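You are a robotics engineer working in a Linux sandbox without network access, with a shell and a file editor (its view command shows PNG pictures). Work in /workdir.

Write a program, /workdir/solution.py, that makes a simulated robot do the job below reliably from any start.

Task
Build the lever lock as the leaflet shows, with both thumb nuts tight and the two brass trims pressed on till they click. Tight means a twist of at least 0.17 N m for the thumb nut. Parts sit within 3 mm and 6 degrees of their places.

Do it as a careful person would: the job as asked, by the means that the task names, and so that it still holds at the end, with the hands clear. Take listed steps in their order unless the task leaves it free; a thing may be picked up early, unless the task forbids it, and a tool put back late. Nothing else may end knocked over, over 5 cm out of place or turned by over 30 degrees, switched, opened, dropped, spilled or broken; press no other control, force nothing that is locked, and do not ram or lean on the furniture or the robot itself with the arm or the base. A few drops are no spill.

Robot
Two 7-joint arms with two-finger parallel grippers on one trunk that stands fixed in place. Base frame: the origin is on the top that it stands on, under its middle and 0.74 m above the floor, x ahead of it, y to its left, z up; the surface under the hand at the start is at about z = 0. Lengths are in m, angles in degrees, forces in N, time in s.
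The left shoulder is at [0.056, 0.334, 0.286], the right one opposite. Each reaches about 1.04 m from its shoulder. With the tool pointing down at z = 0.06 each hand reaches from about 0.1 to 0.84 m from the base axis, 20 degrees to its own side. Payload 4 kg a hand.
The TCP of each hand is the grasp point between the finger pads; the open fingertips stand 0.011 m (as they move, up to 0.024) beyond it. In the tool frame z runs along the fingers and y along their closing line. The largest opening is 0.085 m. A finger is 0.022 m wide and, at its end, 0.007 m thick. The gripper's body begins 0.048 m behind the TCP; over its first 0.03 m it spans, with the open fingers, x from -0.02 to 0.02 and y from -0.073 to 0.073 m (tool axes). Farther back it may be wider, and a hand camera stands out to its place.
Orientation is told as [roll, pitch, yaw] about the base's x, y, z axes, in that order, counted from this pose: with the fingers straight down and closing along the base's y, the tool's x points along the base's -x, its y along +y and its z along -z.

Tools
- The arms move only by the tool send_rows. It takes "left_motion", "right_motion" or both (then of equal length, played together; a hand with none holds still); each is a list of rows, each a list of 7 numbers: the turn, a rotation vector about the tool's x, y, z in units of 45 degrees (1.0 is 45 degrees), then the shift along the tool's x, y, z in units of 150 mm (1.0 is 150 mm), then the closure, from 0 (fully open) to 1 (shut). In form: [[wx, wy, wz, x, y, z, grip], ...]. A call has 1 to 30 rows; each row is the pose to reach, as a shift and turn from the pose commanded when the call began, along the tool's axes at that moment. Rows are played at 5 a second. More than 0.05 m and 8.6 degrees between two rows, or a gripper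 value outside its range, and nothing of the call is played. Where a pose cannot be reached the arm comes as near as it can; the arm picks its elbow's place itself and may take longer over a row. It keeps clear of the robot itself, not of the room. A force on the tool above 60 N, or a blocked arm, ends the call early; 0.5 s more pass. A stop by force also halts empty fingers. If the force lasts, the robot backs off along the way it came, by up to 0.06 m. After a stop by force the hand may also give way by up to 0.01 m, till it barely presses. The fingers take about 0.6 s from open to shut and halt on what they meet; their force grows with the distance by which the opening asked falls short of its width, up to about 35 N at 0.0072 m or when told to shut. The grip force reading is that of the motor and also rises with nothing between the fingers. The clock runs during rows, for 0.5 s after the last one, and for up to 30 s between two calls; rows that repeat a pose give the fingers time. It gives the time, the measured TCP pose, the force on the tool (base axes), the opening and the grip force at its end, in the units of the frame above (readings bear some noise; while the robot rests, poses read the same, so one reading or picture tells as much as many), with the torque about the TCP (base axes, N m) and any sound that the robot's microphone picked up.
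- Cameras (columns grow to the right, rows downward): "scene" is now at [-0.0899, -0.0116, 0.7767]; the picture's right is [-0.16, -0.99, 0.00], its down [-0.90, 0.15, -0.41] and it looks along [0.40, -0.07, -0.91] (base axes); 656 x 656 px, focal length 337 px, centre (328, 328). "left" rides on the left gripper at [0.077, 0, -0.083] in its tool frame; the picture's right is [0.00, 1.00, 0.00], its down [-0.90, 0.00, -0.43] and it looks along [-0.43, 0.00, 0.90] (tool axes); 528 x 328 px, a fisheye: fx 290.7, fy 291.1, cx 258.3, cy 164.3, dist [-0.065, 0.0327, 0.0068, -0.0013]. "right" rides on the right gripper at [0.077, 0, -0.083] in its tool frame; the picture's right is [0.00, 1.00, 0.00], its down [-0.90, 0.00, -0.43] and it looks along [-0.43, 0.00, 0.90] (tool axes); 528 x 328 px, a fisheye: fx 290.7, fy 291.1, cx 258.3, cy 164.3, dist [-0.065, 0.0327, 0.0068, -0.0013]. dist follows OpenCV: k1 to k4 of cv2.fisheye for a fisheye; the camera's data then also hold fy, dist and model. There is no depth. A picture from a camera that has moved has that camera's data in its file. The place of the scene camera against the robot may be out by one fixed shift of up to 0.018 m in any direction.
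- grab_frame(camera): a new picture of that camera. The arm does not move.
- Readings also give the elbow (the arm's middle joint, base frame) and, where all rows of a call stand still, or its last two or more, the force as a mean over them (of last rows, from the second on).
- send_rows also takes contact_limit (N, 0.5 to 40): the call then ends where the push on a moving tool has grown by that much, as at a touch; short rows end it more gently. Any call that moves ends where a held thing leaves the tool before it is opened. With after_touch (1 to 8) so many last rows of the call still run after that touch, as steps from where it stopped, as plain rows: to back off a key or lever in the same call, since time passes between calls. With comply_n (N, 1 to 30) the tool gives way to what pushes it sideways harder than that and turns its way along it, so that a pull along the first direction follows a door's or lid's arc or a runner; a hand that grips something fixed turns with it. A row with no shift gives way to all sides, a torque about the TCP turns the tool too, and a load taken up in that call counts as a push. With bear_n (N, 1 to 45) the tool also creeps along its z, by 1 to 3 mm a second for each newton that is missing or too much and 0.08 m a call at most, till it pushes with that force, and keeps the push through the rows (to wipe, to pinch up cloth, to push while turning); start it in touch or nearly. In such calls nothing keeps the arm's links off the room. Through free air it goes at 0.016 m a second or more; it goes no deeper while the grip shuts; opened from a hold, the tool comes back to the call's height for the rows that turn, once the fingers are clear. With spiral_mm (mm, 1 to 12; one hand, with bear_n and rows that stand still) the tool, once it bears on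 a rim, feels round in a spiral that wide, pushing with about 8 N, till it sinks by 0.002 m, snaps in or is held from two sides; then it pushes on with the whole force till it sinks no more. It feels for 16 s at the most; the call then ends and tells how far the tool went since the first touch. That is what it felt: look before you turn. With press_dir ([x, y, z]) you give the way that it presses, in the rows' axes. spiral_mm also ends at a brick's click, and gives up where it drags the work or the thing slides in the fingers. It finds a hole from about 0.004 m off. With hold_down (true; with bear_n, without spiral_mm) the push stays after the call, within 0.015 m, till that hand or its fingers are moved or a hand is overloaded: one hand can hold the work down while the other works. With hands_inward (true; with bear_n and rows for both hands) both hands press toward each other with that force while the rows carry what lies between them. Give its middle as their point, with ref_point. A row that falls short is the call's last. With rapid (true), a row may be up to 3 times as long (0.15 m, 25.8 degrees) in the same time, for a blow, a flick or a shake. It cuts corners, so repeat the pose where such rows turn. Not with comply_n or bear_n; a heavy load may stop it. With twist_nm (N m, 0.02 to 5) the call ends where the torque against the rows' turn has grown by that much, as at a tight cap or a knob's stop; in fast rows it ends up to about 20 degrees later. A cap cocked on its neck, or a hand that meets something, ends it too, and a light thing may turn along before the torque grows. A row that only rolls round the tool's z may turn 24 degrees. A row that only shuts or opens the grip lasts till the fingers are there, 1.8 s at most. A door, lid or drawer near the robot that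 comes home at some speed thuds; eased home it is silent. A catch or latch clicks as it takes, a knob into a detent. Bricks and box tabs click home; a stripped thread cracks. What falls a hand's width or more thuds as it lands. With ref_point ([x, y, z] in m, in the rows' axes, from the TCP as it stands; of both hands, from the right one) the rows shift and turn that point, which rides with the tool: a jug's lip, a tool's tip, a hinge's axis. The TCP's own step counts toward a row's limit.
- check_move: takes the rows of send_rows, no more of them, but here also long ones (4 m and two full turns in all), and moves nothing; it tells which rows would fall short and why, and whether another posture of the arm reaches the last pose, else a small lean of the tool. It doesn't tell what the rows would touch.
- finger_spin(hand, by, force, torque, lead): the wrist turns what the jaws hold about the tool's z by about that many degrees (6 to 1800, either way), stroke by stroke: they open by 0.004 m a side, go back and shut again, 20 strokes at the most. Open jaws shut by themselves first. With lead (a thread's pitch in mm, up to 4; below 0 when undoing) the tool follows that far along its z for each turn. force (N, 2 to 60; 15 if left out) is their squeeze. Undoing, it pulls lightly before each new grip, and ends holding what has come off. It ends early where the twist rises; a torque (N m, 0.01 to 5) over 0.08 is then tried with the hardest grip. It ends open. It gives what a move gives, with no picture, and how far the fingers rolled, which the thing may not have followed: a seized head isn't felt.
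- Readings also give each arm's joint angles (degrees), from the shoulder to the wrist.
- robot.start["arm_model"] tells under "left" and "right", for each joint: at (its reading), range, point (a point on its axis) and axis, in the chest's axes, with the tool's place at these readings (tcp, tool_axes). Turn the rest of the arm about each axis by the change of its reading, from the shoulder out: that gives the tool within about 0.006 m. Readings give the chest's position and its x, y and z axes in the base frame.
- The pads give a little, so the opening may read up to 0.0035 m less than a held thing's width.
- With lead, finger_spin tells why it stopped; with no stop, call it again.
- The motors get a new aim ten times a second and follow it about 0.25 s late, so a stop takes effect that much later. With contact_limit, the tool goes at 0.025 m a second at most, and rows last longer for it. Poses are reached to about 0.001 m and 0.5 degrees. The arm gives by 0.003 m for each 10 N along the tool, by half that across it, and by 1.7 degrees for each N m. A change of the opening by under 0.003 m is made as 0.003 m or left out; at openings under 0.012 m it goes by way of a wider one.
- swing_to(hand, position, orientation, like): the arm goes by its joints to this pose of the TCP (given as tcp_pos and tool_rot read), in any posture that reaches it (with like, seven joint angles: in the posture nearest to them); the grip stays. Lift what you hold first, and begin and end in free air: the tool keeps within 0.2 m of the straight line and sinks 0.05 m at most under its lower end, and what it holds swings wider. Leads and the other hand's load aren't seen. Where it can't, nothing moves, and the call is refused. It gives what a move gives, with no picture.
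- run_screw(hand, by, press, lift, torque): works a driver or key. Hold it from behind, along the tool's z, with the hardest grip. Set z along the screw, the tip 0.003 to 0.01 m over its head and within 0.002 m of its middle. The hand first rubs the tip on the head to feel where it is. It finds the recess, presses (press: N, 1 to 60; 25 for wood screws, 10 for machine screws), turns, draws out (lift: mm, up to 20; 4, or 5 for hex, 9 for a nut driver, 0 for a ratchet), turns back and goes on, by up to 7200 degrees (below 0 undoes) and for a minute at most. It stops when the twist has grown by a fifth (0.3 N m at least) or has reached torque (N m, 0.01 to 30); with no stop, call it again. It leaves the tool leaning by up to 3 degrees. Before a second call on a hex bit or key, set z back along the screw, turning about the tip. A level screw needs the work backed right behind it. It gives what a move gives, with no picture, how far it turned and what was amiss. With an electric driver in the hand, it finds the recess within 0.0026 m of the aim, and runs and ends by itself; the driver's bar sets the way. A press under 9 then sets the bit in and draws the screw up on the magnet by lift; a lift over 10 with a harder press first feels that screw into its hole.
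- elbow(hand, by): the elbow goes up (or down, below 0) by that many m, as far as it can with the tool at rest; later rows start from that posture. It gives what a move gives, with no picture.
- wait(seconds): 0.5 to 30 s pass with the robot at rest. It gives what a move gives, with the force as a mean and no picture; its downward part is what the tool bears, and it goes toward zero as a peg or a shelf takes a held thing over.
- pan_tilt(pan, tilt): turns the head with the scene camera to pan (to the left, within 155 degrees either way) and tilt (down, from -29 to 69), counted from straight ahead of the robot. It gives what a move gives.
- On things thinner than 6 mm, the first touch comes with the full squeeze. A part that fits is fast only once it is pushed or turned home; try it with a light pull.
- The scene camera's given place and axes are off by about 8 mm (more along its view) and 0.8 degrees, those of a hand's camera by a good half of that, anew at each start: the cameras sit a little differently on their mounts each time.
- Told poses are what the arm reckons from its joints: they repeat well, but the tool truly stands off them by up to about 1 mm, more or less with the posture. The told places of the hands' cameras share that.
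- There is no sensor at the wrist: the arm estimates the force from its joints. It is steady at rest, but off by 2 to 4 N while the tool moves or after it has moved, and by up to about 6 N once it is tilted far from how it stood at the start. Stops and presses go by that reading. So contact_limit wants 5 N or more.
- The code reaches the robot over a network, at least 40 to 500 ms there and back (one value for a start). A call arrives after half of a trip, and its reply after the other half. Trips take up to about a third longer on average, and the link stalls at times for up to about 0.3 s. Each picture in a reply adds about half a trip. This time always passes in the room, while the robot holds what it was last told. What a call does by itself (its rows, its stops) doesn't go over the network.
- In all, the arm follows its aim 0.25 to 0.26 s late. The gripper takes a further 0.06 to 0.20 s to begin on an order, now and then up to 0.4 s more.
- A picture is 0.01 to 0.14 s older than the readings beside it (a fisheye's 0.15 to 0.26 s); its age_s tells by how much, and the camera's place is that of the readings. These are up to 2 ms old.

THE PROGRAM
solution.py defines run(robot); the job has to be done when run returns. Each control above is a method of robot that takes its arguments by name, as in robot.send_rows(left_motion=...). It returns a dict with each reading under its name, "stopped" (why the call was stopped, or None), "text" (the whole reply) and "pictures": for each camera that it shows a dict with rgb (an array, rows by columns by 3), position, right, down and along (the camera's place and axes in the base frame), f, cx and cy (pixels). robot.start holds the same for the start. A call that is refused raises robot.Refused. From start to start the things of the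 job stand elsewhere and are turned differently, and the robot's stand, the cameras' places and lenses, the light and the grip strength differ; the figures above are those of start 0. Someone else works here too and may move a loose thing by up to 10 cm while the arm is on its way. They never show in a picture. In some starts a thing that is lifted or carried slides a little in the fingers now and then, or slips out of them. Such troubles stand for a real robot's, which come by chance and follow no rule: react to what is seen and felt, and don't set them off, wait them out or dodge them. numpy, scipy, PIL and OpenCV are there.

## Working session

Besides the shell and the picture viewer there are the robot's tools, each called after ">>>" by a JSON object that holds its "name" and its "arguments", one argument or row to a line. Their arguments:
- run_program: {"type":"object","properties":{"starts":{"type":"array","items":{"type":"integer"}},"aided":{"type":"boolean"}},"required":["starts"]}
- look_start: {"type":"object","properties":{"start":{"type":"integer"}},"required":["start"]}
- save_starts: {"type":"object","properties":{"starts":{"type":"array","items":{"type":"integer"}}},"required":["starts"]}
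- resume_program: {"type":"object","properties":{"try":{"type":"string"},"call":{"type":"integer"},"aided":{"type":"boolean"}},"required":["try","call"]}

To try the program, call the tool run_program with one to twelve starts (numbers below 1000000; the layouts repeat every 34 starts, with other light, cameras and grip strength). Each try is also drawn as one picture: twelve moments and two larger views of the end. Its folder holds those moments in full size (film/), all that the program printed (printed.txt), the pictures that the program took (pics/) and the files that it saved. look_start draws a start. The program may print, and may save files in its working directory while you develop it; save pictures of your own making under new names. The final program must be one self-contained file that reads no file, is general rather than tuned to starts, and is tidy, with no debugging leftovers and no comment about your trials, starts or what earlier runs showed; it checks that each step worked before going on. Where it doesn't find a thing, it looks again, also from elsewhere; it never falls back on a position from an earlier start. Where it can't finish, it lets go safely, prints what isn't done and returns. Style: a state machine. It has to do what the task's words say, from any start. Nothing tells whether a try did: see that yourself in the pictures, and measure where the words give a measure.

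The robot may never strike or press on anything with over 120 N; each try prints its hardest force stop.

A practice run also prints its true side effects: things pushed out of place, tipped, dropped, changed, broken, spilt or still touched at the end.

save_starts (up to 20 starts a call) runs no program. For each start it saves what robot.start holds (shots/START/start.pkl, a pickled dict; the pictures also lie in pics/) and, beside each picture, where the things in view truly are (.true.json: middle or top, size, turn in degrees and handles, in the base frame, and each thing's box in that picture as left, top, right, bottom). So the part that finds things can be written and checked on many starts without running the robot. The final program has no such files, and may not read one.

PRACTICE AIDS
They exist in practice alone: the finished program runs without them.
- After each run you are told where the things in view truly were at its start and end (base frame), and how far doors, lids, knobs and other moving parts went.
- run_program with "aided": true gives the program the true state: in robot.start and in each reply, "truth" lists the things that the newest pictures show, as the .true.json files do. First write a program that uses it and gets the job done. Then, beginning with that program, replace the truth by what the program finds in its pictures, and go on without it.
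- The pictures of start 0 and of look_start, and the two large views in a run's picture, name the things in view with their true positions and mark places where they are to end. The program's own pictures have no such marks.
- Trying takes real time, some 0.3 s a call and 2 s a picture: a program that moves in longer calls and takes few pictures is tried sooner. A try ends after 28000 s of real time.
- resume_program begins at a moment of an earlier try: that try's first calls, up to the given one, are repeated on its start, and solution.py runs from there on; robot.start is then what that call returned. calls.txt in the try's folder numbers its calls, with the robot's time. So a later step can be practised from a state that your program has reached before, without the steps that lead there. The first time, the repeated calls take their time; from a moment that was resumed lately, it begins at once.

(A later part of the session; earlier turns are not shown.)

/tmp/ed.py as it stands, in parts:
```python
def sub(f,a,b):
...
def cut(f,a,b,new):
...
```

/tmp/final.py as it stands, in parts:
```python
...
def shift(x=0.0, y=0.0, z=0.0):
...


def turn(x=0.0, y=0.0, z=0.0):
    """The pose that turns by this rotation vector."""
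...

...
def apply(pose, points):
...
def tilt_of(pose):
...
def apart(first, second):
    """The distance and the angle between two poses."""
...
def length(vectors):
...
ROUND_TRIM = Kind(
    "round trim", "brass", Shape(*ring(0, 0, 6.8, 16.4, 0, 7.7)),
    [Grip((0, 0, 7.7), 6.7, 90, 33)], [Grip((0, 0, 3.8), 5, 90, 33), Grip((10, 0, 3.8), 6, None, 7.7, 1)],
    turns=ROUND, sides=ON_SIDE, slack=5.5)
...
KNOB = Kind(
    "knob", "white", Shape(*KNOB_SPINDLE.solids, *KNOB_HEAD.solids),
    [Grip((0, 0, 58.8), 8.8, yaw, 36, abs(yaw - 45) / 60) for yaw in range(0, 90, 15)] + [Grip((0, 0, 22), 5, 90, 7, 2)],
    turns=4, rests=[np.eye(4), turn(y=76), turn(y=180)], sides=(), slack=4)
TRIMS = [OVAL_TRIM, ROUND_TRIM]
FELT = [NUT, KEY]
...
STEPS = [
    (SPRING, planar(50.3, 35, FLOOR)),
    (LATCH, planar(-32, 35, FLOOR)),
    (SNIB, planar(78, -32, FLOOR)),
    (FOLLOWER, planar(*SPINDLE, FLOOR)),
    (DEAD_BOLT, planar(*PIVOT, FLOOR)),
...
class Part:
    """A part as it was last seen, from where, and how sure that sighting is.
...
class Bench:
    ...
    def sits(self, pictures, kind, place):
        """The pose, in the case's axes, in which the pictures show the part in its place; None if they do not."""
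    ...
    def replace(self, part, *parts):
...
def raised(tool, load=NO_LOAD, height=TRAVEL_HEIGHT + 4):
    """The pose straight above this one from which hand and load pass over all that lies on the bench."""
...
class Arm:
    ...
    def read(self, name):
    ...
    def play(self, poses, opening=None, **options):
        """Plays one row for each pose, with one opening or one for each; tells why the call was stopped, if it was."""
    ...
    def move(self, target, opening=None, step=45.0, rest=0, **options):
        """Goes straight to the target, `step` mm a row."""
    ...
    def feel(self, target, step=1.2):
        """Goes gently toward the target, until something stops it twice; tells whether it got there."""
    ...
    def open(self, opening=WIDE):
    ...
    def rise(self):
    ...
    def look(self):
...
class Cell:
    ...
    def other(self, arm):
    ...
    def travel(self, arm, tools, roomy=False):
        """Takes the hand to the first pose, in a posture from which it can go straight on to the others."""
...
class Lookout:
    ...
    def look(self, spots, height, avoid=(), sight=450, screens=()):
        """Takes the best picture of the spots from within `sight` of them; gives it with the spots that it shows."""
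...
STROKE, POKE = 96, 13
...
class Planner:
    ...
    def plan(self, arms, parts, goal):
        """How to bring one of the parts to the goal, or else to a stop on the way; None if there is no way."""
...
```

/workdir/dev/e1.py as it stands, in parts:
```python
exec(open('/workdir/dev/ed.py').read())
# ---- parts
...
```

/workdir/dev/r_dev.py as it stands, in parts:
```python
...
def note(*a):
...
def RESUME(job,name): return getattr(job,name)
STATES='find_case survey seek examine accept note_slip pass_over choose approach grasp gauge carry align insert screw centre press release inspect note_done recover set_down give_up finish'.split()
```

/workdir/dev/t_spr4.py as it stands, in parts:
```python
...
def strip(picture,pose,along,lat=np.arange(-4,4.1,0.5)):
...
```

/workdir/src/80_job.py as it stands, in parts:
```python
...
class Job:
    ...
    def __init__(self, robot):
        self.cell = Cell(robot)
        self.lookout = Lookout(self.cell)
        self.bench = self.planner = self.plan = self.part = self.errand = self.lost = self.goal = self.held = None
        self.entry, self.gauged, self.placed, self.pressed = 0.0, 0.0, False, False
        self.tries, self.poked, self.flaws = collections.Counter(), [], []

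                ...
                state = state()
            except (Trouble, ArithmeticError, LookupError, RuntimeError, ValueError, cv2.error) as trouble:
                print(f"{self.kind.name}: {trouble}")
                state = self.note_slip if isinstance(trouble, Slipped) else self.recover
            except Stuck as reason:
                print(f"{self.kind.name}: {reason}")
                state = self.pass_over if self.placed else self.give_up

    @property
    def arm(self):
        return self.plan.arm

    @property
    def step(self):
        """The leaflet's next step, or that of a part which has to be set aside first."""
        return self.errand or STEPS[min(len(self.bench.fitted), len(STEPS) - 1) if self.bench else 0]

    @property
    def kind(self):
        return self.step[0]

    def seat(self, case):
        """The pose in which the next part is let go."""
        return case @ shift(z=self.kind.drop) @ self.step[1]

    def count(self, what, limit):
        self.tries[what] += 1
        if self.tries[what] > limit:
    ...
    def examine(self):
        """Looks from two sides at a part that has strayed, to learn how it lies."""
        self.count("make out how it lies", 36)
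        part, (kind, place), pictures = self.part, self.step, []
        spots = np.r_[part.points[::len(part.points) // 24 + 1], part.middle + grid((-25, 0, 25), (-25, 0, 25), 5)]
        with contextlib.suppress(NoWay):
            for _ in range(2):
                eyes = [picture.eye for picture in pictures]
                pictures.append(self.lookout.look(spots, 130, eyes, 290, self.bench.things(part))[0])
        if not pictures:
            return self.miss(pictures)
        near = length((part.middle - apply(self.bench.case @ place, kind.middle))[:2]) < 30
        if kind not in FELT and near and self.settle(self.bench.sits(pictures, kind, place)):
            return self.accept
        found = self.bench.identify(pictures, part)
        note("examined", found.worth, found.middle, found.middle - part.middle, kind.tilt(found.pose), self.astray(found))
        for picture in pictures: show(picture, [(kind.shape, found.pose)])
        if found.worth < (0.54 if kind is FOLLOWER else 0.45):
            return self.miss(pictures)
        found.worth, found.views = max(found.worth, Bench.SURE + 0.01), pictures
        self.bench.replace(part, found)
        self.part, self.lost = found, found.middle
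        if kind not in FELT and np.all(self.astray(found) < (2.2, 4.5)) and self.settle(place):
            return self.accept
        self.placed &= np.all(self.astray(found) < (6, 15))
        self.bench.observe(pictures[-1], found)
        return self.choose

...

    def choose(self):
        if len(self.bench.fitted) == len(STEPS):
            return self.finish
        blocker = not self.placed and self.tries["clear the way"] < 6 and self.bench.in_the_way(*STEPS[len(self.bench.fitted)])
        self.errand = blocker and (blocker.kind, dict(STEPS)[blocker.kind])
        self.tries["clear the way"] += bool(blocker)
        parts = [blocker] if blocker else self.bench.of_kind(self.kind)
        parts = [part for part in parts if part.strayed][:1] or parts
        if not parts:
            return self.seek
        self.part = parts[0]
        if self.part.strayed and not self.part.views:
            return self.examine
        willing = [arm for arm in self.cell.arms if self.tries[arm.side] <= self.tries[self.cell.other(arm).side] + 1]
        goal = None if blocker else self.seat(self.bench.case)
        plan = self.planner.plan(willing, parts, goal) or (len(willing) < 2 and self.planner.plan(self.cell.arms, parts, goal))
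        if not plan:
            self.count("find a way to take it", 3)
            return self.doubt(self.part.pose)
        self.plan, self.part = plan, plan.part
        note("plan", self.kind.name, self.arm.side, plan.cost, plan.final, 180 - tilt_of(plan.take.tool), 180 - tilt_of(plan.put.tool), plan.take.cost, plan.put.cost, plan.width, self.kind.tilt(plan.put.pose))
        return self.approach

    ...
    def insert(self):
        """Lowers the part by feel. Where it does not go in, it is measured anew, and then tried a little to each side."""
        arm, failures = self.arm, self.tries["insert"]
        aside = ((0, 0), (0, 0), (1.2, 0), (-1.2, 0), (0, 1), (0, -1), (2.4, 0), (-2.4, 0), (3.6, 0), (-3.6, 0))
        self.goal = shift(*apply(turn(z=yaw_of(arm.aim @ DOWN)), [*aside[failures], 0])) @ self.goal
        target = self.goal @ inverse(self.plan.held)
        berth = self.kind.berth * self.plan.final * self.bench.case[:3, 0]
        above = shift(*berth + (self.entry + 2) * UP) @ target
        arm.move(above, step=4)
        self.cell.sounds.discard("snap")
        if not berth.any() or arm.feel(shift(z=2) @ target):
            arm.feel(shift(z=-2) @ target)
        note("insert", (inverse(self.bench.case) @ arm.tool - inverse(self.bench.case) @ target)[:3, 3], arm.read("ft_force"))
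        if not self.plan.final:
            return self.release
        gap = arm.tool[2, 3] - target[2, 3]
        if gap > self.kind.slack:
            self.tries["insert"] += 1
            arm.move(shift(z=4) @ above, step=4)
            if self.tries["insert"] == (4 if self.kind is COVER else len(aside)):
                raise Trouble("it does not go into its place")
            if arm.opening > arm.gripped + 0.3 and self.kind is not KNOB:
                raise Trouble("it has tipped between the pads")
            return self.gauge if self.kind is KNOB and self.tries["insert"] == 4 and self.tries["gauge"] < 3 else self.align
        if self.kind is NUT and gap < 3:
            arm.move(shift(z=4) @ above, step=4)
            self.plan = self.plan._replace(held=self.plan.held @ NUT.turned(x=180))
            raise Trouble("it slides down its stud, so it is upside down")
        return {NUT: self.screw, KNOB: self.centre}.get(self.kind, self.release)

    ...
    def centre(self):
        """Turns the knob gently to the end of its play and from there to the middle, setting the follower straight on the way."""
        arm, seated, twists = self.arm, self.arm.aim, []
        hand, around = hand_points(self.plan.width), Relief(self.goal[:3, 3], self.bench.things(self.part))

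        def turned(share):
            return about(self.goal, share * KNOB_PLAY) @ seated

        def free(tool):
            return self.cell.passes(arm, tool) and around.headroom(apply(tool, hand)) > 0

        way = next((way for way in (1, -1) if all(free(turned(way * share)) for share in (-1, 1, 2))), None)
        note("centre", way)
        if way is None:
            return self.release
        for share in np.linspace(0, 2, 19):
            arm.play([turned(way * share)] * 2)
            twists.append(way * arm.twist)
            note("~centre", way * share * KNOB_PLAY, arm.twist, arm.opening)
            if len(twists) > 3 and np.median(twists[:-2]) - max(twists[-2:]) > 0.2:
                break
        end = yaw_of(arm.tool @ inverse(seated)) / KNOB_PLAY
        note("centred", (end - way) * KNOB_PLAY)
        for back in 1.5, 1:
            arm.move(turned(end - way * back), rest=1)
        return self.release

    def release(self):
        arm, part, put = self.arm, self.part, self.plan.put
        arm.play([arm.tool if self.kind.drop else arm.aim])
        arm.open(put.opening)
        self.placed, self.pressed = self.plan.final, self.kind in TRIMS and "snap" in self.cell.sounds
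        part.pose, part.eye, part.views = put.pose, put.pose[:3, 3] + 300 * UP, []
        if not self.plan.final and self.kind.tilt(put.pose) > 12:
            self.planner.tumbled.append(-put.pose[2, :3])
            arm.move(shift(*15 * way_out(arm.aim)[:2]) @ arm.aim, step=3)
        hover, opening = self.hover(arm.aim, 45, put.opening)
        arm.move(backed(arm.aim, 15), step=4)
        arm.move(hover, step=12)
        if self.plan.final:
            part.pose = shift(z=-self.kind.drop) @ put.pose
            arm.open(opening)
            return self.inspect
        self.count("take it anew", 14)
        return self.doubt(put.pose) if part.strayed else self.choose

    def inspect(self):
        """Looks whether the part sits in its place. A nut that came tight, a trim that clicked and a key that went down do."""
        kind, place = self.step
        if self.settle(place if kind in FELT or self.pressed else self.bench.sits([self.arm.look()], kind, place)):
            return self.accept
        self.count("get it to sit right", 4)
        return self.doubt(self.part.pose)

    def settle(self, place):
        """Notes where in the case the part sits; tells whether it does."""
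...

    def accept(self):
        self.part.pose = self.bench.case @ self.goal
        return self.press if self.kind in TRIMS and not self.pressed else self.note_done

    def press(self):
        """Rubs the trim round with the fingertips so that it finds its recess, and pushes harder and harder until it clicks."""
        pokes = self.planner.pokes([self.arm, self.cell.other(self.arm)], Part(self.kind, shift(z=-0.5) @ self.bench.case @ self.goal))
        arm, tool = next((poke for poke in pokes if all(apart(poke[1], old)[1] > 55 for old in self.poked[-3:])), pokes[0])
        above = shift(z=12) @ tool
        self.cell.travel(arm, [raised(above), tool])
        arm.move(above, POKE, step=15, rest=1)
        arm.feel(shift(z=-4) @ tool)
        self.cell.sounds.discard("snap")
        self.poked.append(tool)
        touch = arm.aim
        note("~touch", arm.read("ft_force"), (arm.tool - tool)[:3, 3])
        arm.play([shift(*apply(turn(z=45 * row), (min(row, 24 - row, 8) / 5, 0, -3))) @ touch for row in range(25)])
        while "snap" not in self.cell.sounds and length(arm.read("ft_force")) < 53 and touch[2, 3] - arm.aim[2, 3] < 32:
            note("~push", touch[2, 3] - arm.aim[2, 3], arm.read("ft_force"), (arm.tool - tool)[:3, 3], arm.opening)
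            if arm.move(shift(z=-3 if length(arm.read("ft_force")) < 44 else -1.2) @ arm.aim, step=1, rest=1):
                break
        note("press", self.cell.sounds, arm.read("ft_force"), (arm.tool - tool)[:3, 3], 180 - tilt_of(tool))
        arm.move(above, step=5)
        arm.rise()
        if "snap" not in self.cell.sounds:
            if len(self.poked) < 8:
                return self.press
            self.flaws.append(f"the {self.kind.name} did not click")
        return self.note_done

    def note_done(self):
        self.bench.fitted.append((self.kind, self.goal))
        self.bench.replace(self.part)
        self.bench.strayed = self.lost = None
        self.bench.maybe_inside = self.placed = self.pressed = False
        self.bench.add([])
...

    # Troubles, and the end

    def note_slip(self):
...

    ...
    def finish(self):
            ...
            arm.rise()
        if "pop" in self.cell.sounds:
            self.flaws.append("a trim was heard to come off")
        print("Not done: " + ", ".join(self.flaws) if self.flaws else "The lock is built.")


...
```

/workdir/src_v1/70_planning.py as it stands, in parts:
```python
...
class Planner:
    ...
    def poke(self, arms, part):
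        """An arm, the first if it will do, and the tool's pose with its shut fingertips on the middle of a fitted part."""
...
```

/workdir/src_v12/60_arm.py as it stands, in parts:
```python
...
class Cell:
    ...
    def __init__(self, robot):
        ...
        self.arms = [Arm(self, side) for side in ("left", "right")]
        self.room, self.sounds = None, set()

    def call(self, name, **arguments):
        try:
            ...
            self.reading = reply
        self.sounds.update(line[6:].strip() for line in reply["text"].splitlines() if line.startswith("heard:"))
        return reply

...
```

```bash
cd /workdir && python - <<'E'
exec(open('/workdir/dev/ed.py').read())
sub(60,'self.room, self.sounds = None, set()','self.room, self.sounds = None, collections.Counter()')
sub(60,'''        self.sounds.update(line[6:].strip() for line in reply["text"].splitlines() if line.startswith("heard:"))
''','''        for line in reply["text"].splitlines():
            if line.startswith("heard:"):
                self.sounds.update(line[6:].replace(",", " ").split())
''')
sub(80,'''        self.entry, self.gauged, self.placed, self.pressed = 0.0, 0.0, False, False
''','''        self.entry, self.gauged, self.placed = 0.0, 0.0, False
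''')
sub(80,'''    def seat(self, case):
''','''    @property
    def trims(self):
        """The fitted trims with their places, the last one first."""
        return [(kind, place) for kind, place in self.bench.fitted[::-1] if kind in TRIMS]

    @property
    def unclicked(self):
        """How many of those are not held fast. A trim snaps as it goes home, and pops if it comes off."""
        return len(self.trims) - self.cell.sounds["snap"] + self.cell.sounds["pop"]

    def seat(self, case):
''')
sub(80,'''    def choose(self):
        if len(self.bench.fitted) == len(STEPS):
''','''    def choose(self):
        if self.trims and self.unclicked > 0 and self.tries["press"] < 10:
            return self.press
        if len(self.bench.fitted) == len(STEPS):
''')
sub(80,'''        self.cell.sounds.discard("snap")
        if not berth''','''        if not berth''')
sub(80,'''        self.placed, self.pressed = self.plan.final, self.kind in TRIMS and "snap" in self.cell.sounds
''','''        self.placed = self.plan.final
''')
sub(80,'''        if self.settle(place if kind in FELT or self.pressed else self.bench.sits([self.arm.look()], kind, place)):
            return self.accept
''','''        felt = kind in FELT or (kind in TRIMS and self.unclicked < 0)
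        if self.settle(place if felt else self.bench.sits([self.arm.look()], kind, place)):
            return self.note_done
''')
s=open('/workdir/src/80_job.py').read(); s=s.replace('return self.accept','return self.note_done'); open('/workdir/src/80_job.py','w').write(s)
cut(80,'    def accept(self):','    def note_done','')
sub(80,'self.bench.maybe_inside = self.placed = self.pressed = False','self.bench.maybe_inside = self.placed = False')
sub(80,'''    # Troubles, and the end
''','''    def press(self):
        """Rubs a trim round with the fingertips so that it finds its recess, and pushes harder and harder until it clicks.

        The fitted trims take turns, since a sound does not tell which one came off. The knob, once in, passes the push on."""
        kind, place = self.trims[self.tries["press"] % len(self.trims)]
        self.tries["press"] += 1
        if kind is ROUND_TRIM and len(self.bench.fitted) == len(STEPS):
            kind, place = self.bench.fitted[-1]
        pokes = self.planner.pokes([self.arm, self.cell.other(self.arm)], Part(kind, shift(z=-0.5) @ self.bench.case @ place))
        arm, tool = next((poke for poke in pokes if all(apart(poke[1], old)[1] > 55 for old in self.poked[-3:])), pokes[0])
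        above, before = shift(z=12) @ tool, self.unclicked
        self.cell.travel(arm, [raised(above), tool])
        arm.move(above, POKE, step=15, rest=1)
        arm.feel(shift(z=-4) @ tool)
        self.poked.append(tool)
        touch = arm.aim
        note("~touch", arm.read("ft_force"), (arm.tool - tool)[:3, 3])
        if kind is not KNOB:
            arm.play([shift(*apply(turn(z=45 * row), (min(row, 24 - row, 8) / 5, 0, -3))) @ touch for row in range(25)])
        while self.unclicked >= before and length(arm.read("ft_force")) < 53 and touch[2, 3] - arm.aim[2, 3] < 32:
            note("~push", touch[2, 3] - arm.aim[2, 3], arm.read("ft_force"), (arm.tool - tool)[:3, 3], arm.opening)
            if arm.move(shift(z=-3 if length(arm.read("ft_force")) < 44 else -1.2) @ arm.aim, step=1, rest=1):
                break
        note("press", kind.name, dict(self.cell.sounds), arm.read("ft_force"), (arm.tool - tool)[:3, 3], 180 - tilt_of(tool))
        arm.move(above, step=5)
        arm.rise()
        return self.choose

    # Troubles, and the end
''')
sub(80,'''        if "pop" in self.cell.sounds:
            self.flaws.append("a trim was heard to come off")
''','''        if self.unclicked > 0:
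            self.flaws.append("a trim does not click home")
''')
sub(80,'''        """Turns the knob gently to the end of its play and from there to the middle, setting the follower straight on the way."""
        arm, seated, twists = self.arm, self.arm.aim, []
''','''        """Turns the knob gently to the end of its play and from there to the middle, setting the follower straight on the way.

        Meanwhile it is lifted a little, so that its collar does not drag the trim."""
        arm, twists, lift = self.arm, [], 2
        seated = shift(z=(arm.tool - arm.aim)[2, 3] + lift) @ arm.aim
''')
sub(80,'''        for share in np.linspace(0, 2, 19):
            arm.play''','''        arm.move(seated, step=2)
        for share in np.linspace(0, 2, 19):
            arm.play''')
sub(80,'''            arm.move(turned(end - way * back), rest=1)
''','''            arm.move(turned(end - way * back), rest=1)
        arm.move(shift(z=-lift) @ arm.aim, step=1)
''')
E
sed -i 's/ accept note_slip/ note_slip/' dev/r_dev.py; grep -n "accept" src/*.py; sed -n 1,40p dev/r_inj.py | cut -c1-200; cat dev/final.py | head -40
```

```text
# ---- injected drops ----
_START=int(os.getcwd().split('start')[-1]); _R=np.random.default_rng(_START)
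_EVERY=int(open('/workdir/dev/every.txt').read())
_DROPS={s:(_R.choice(['lift','mid','mid','case','high']),_R.uniform(0.15,0.95)) for s in range(20) if (s+_START)%_EVERY==0}
def _drop(job,where):
    arm=job.arm; note('INJECT',job.kind.name,where,apply(inverse(job.bench.case),apply(arm.tool@job.plan.held,job.kind.middle)))
    g=arm.gripped; arm.gripped=None; arm.play([arm.aim]*4,arm.opening+10); arm.gripped=g; arm.play([arm.aim]*3,0)
    note('INJECT failed',arm.opening)
_bring=Cell.bring
def _brought(self,arm,tools,points,things):
    job=_G['job']; d=_DROPS.pop(len(job.bench.fitted),None)
    if not d: return _bring(self,arm,tools,points,things)
    if d[0]=='lift': _drop(job,'lift')
    if d[0]=='high': arm.move(shift(z=25)@arm.aim,step=8); _drop(job,'high')
    total=length((tools[0]-arm.aim)[:2,3]); sw=Arm.swing
    def swing(a,*x):
        sw(a,*x)
        if a is arm and d[0]=='mid' and length((tools[0]-arm.aim)[:2,3])<d[1]*total: _drop(job,'mid')
    Arm.swing=swing
    try: _bring(self,arm,tools,points,things)
    finally: Arm.swing=sw
    _drop(job,'case')
Cell.bring=_brought
"""builds the clean solution.py from src/, and checks it"""
import glob,re,ast,sys,builtins
text=''.join(open(f).read() for f in sorted(glob.glob('/workdir/src/[1-8]*.py')))
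drop=re.compile(r'^\s*(note\(|show\(|for picture in pictures: show\(|if part.strayed: show\(|.*# dev$|grip = shift\(z=tip_depth\(arm.opening\) - 5\); change)')
text=''.join(l for l in text.splitlines(True) if not drop.match(l.rstrip('\n')))
tree=ast.parse(text)
names=[n for n in ast.walk(tree) if isinstance(n,ast.Name)]
loads={n.id for n in names if isinstance(n.ctx,ast.Load)}; attrs={n.attr for n in ast.walk(tree) if isinstance(n,ast.Attribute) and isinstance(n.ctx,ast.Load)}
bound={n.id for n in names if isinstance(n.ctx,ast.Store)}|{n.name for n in ast.walk(tree) if isinstance(n,(ast.FunctionDef,ast.ClassDef))}|{a.arg for n in ast.walk(tree) if isinstance(n,ast.arguments) for a in n.args+n.kwonlyargs+[x for x in (n.vararg,n.kwarg) if x]}|{(a.asname or a.name) for n in ast.walk(tree) if isinstance(n,(ast.Import,ast.ImportFrom)) for a in n.names}|{n.name for n in ast.walk(tree) if isinstance(n,ast.ExceptHandler)}
print('undefined:',loads-bound-set(dir(builtins)))
print('unused:',sorted(b for b in bound if b and b not in loads and b not in attrs and not b.startswith('_') and b!='run'))
print('unread attrs:',sorted({n.attr for n in ast.walk(tree) if isinstance(n,ast.Attribute) and isinstance(n.ctx,ast.Store)}-attrs))
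for f in ast.walk(tree):
    if isinstance(f,ast.FunctionDef):
        ns=[n for n in ast.walk(f) if isinstance(n,ast.Name)]
        un=({n.id for n in ns if isinstance(n.ctx,ast.Store)}|{a.arg for a in f.args.args})-{n.id for n in ns if isinstance(n.ctx,ast.Load)}-{'_','self'}
        if un: print('  local unused in',f.name,un)
lines=text.splitlines(); print(len(lines),'lines; longest',max(map(len,lines)),'over 130:',sum(len(l)>130 for l in lines),'over 120:',sum(len(l)>120 for l in lines))
open(sys.argv[1] if len(sys.argv)>1 else '/workdir/solution.py','w').write(text)
```

```bash
cd /workdir && ls && wc -l src/*.py solution.py && diff -ru src_v12 src | head -400
```

```text
__pycache__
build.sh
dev
l.sh
m.py
mont.py
pics
runs
shots
show.py
solution.py
src
src_v1
src_v10
src_v11
src_v12
src_v2
src_v3
src_v4
src_v5
src_v6
src_v7
src_v8
src_v9
start0
v
   298 src/10_geometry.py
   103 src/20_shapes.py
   198 src/25_parts.py
   320 src/30_pictures.py
   538 src/40_finding.py
   299 src/50_limb.py
   239 src/60_arm.py
    63 src/65_views.py
   302 src/70_planning.py
   564 src/80_job.py
  2872 solution.py
  5796 total
diff -ru src_v12/40_finding.py src/40_finding.py
--- src_v12/40_finding.py	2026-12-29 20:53:31.929051709 +0000
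+++ src/40_finding.py	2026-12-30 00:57:41.924068221 +0000
@@ -144,16 +144,20 @@
     return max(poses, key=lambda pose: sum(agreement(picture, kind.shape, pose, others, marked) for picture in pictures))
 
 
-def see_case(picture, guess, radius, others=(), shape=CASE):
-    """The case's pose in the picture, sought within `radius` of the guess, and how well it fits."""
-    if radius:
-        yaws = np.arange(-(radius // 6), radius // 6 + 1) * 2
-        guess = match(picture, CASE, [guess @ turn(z=yaw) for yaw in yaws], radius)[0][1]
+def see_case(picture, guess, others=(), shape=CASE):
+    """The case's pose in the picture, next to the guess, and how well it fits."""
     for spread in ([5, 5, 3, 0.5, 0.5, 3], [2, 2, 1, 0.3, 0.3, 1]):
         guess = fit([picture], shape, guess, spread, others=others)
     return guess, agreement(picture, shape, guess, others)
 
 
+def spot_case(picture, guess):
+    """Like `see_case`, from a rough guess. The case also fits, though worse, when it is off by a wall's thickness."""
+    for radius in 35, 12:
+        guess = match(picture, CASE, [guess @ turn(z=yaw) for yaw in np.linspace(-0.3, 0.3, 11) * radius], radius)[0][1]
+    return max((see_case(picture, guess @ shift(*aside)) for aside in grid((-4, 0, 4), (-4, 0, 4), 0)), key=lambda seen: seen[1])
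+
+
 def see_slot(picture, pose):
     """The pose of the standing barrel, turned so that its slot lies where the picture shows the gap in its top."""
     turns = [pose @ turn(z=yaw) for yaw in range(0, 360, 3)]
@@ -440,7 +444,7 @@
         """The pose, in the case's axes, in which the pictures show the part in its place; None if they do not."""
         others, found = self.lock(), []
         for picture in pictures:
-            case, _ = see_case(picture, self.case, 0, [(kind.shape, self.case @ place)], self.assembly())
+            case, _ = see_case(picture, self.case, [(kind.shape, self.case @ place)], self.assembly())
             pose = see_coil(picture, case @ place) if kind is SPRING else case @ place
             pose = fit([picture], kind.shape, pose, [1.5, 1.5, 0.5, 0.5, 0.5, 3], others=others)
             worth = agreement(picture, kind.shape, pose, others) + likeness(picture, kind, pose, others)
diff -ru src_v12/60_arm.py src/60_arm.py
--- src_v12/60_arm.py	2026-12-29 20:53:31.929127769 +0000
+++ src/60_arm.py	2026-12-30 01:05:07.252567837 +0000
@@ -142,7 +142,7 @@
     def __init__(self, robot):
         self.robot, self.reading = robot, robot.start
         self.arms = [Arm(self, side) for side in ("left", "right")]
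-        self.room, self.sounds = None, set()
+        self.room, self.sounds = None, collections.Counter()
 
     def call(self, name, **arguments):
         try:
@@ -151,7 +151,9 @@
             raise NoWay(f"{name} was refused: {refusal}") from None
         if "left_tcp_pos" in reply:
             self.reading = reply
-        self.sounds.update(line[6:].strip() for line in reply["text"].splitlines() if line.startswith("heard:"))
+        for line in reply["text"].splitlines():
+            if line.startswith("heard:"):
+                self.sounds.update(line[6:].replace(",", " ").split())
         return reply
 
     def other(self, arm):
diff -ru src_v12/80_job.py src/80_job.py
--- src_v12/80_job.py	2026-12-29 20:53:31.929243239 +0000
+++ src/80_job.py	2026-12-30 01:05:07.253954777 +0000
@@ -12,7 +12,7 @@
         self.cell = Cell(robot)
         self.lookout = Lookout(self.cell)
         self.bench = self.planner = self.plan = self.part = self.errand = self.lost = self.goal = self.held = None
-        self.entry, self.gauged, self.placed, self.pressed = 0.0, 0.0, False, False
+        self.entry, self.gauged, self.placed = 0.0, 0.0, False
         self.tries, self.poked, self.flaws = collections.Counter(), [], []
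 
     def run(self, state):
@@ -39,6 +39,16 @@
     def kind(self):
         return self.step[0]
 
+    @property
+    def trims(self):
+        """The fitted trims with their places, the last one first."""
+        return [(kind, place) for kind, place in self.bench.fitted[::-1] if kind in TRIMS]
+
+    @property
+    def unclicked(self):
+        """How many of those are not held fast. A trim snaps as it goes home, and pops if it comes off."""
+        return len(self.trims) - self.cell.sounds["snap"] + self.cell.sounds["pop"]
+
     def seat(self, case):
         """The pose in which the next part is let go."""
         return case @ shift(z=self.kind.drop) @ self.step[1]
@@ -61,9 +71,9 @@
         for _, guess in case_guesses(Picture(reply["pictures"]["scene"], "scene"))[:3]:
             self.cell.room = Room(level(guess), limbs)
             picture, _ = self.lookout.look(apply(level(guess), grid((-90, 0, 90), (-80, 0, 80), 30)), 160, sight=300)
-            case, worth = see_case(picture, level(guess), 30)
+            case, worth = spot_case(picture, level(guess))
             note("case", case[:3, 3], yaw_of(case), worth)
-            if worth > 0.45:
+            if worth > (0.55 if turn_of_head is None else 0.45):
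                 self.cell.room = Room(level(case), limbs)
                 self.bench = Bench(level(case), self.cell.room)
                 self.planner = Planner(self.bench)
@@ -132,7 +142,7 @@
             return self.miss(pictures)
         near = length((part.middle - apply(self.bench.case @ place, kind.middle))[:2]) < 30
         if kind not in FELT and near and self.settle(self.bench.sits(pictures, kind, place)):
-            return self.accept
+            return self.note_done
         found = self.bench.identify(pictures, part)
         note("examined", found.worth, found.middle, found.middle - part.middle, kind.tilt(found.pose), self.astray(found))
         for picture in pictures: show(picture, [(kind.shape, found.pose)])
@@ -142,7 +152,7 @@
         self.bench.replace(part, found)
         self.part, self.lost = found, found.middle
         if kind not in FELT and np.all(self.astray(found) < (2.2, 4.5)) and self.settle(place):
-            return self.accept
+            return self.note_done
         self.placed &= np.all(self.astray(found) < (6, 15))
         self.bench.observe(pictures[-1], found)
         return self.choose
@@ -155,6 +165,8 @@
     # Taking a part
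 
     def choose(self):
+        if self.trims and self.unclicked > 0 and self.tries["press"] < 10:
+            return self.press
         if len(self.bench.fitted) == len(STEPS):
             return self.finish
         blocker = not self.placed and self.tries["clear the way"] < 6 and self.bench.in_the_way(*STEPS[len(self.bench.fitted)])
@@ -304,7 +316,7 @@
         arm, plan = self.arm, self.plan
         picture = arm.look()
         held = see_held(picture, self.kind, self.held, 0.05 if self.tries["insert"] else 0.25)
-        case, borne_out = see_case(picture, self.bench.case, 0, [(self.kind.shape, arm.tool @ held)], self.bench.assembly())
+        case, borne_out = see_case(picture, self.bench.case, [(self.kind.shape, arm.tool @ held)], self.bench.assembly())
         grip = shift(z=tip_depth(arm.opening) - 5); change = inverse(grip) @ held @ inverse(self.held) @ grip
         note("align", borne_out, (inverse(self.bench.case) @ case)[:3, 3], "held", change[:3, 3], rotation_vector(change))
         show(picture, [(self.bench.assembly(), case), (self.kind.shape, arm.tool @ held)])
@@ -335,7 +347,6 @@
         berth = self.kind.berth * self.plan.final * self.bench.case[:3, 0]
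         above = shift(*berth + (self.entry + 2) * UP) @ target
         arm.move(above, step=4)
-        self.cell.sounds.discard("snap")
         if not berth.any() or arm.feel(shift(z=2) @ target):
             arm.feel(shift(z=-2) @ target)
         note("insert", (inverse(self.bench.case) @ arm.tool - inverse(self.bench.case) @ target)[:3, 3], arm.read("ft_force"))
@@ -387,8 +398,11 @@
         return self.release
 
     def centre(self):
-        """Turns the knob gently to the end of its play and from there to the middle, setting the follower straight on the way."""
-        arm, seated, twists = self.arm, self.arm.aim, []
+        """Turns the knob gently to the end of its play and from there to the middle, setting the follower straight on the way.
+
+        Meanwhile it is lifted a little, so that its collar does not drag the trim."""
+        arm, twists, lift = self.arm, [], 2
+        seated = shift(z=(arm.tool - arm.aim)[2, 3] + lift) @ arm.aim
         hand, around = hand_points(self.plan.width), Relief(self.goal[:3, 3], self.bench.things(self.part))
 
         def turned(share):
@@ -401,6 +415,7 @@
         note("centre", way)
         if way is None:
             return self.release
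+        arm.move(seated, step=2)
         for share in np.linspace(0, 2, 19):
             arm.play([turned(way * share)] * 2)
             twists.append(way * arm.twist)
@@ -411,13 +426,14 @@
         note("centred", (end - way) * KNOB_PLAY)
         for back in 1.5, 1:
             arm.move(turned(end - way * back), rest=1)
+        arm.move(shift(z=-lift) @ arm.aim, step=1)
         return self.release
 
     def release(self):
         arm, part, put = self.arm, self.part, self.plan.put
         arm.play([arm.tool if self.kind.drop else arm.aim])
         arm.open(put.opening)
-        self.placed, self.pressed = self.plan.final, self.kind in TRIMS and "snap" in self.cell.sounds
+        self.placed = self.plan.final
         part.pose, part.eye, part.views = put.pose, put.pose[:3, 3] + 300 * UP, []
         if not self.plan.final and self.kind.tilt(put.pose) > 12:
             self.planner.tumbled.append(-put.pose[2, :3])
@@ -435,8 +451,9 @@
     def inspect(self):
         """Looks whether the part sits in its place. A nut that came tight, a trim that clicked and a key that went down do."""
         kind, place = self.step
-        if self.settle(place if kind in FELT or self.pressed else self.bench.sits([self.arm.look()], kind, place)):
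-            return self.accept
+        felt = kind in FELT or (kind in TRIMS and self.unclicked < 0)
+        if self.settle(place if felt else self.bench.sits([self.arm.look()], kind, place)):
+            return self.note_done
         self.count("get it to sit right", 4)
         return self.doubt(self.part.pose)
 
@@ -445,44 +462,42 @@
         self.goal = place
         return place is not None
 
-    def accept(self):
-        self.part.pose = self.bench.case @ self.goal
-        return self.press if self.kind in TRIMS and not self.pressed else self.note_done
+    def note_done(self):
+        self.bench.fitted.append((self.kind, self.goal))
+        self.bench.replace(self.part)
+        self.bench.strayed = self.lost = None
+        self.bench.maybe_inside = self.placed = False
+        self.bench.add([])
+        for notes in self.tries, self.poked, self.planner.failed, self.planner.tumbled:
+            notes.clear()
+        return self.choose
 
     def press(self):
-        """Rubs the trim round with the fingertips so that it finds its recess, and pushes harder and harder until it clicks."""
-        pokes = self.planner.pokes([self.arm, self.cell.other(self.arm)], Part(self.kind, shift(z=-0.5) @ self.bench.case @ self.goal))
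+        """Rubs a trim round with the fingertips so that it finds its recess, and pushes harder and harder until it clicks.
+
+        The fitted trims take turns, since a sound does not tell which one came off. The knob, once in, passes the push on."""
+        kind, place = self.trims[self.tries["press"] % len(self.trims)]
+        self.tries["press"] += 1
+        if kind is ROUND_TRIM and len(self.bench.fitted) == len(STEPS):
+            kind, place = self.bench.fitted[-1]
+        pokes = self.planner.pokes([self.arm, self.cell.other(self.arm)], Part(kind, shift(z=-0.5) @ self.bench.case @ place))
         arm, tool = next((poke for poke in pokes if all(apart(poke[1], old)[1] > 55 for old in self.poked[-3:])), pokes[0])
-        above = shift(z=12) @ tool
+        above, before = shift(z=12) @ tool, self.unclicked
         self.cell.travel(arm, [raised(above), tool])
         arm.move(above, POKE, step=15, rest=1)
         arm.feel(shift(z=-4) @ tool)
-        self.cell.sounds.discard("snap")
         self.poked.append(tool)
         touch = arm.aim
         note("~touch", arm.read("ft_force"), (arm.tool - tool)[:3, 3])
-        arm.play([shift(*apply(turn(z=45 * row), (min(row, 24 - row, 8) / 5, 0, -3))) @ touch for row in range(25)])
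-        while "snap" not in self.cell.sounds and length(arm.read("ft_force")) < 53 and touch[2, 3] - arm.aim[2, 3] < 32:
+        if kind is not KNOB:
+            arm.play([shift(*apply(turn(z=45 * row), (min(row, 24 - row, 8) / 5, 0, -3))) @ touch for row in range(25)])
+        while self.unclicked >= before and length(arm.read("ft_force")) < 53 and touch[2, 3] - arm.aim[2, 3] < 32:
             note("~push", touch[2, 3] - arm.aim[2, 3], arm.read("ft_force"), (arm.tool - tool)[:3, 3], arm.opening)
             if arm.move(shift(z=-3 if length(arm.read("ft_force")) < 44 else -1.2) @ arm.aim, step=1, rest=1):
                 break
-        note("press", self.cell.sounds, arm.read("ft_force"), (arm.tool - tool)[:3, 3], 180 - tilt_of(tool))
+        note("press", kind.name, dict(self.cell.sounds), arm.read("ft_force"), (arm.tool - tool)[:3, 3], 180 - tilt_of(tool))
         arm.move(above, step=5)
         arm.rise()
-        if "snap" not in self.cell.sounds:
-            if len(self.poked) < 8:
-                return self.press
-            self.flaws.append(f"the {self.kind.name} did not click")
-        return self.note_done
-
-    def note_done(self):
-        self.bench.fitted.append((self.kind, self.goal))
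-        self.bench.replace(self.part)
-        self.bench.strayed = self.lost = None
-        self.bench.maybe_inside = self.placed = self.pressed = False
-        self.bench.add([])
-        for notes in self.tries, self.poked, self.planner.failed, self.planner.tumbled:
-            notes.clear()
         return self.choose
 
     # Troubles, and the end
@@ -539,8 +554,8 @@
     def finish(self):
         for arm in self.cell.arms:
             arm.rise()
-        if "pop" in self.cell.sounds:
-            self.flaws.append("a trim was heard to come off")
+        if self.unclicked > 0:
+            self.flaws.append("a trim does not click home")
         print("Not done: " + ", ".join(self.flaws) if self.flaws else "The lock is built.")
 
 
```

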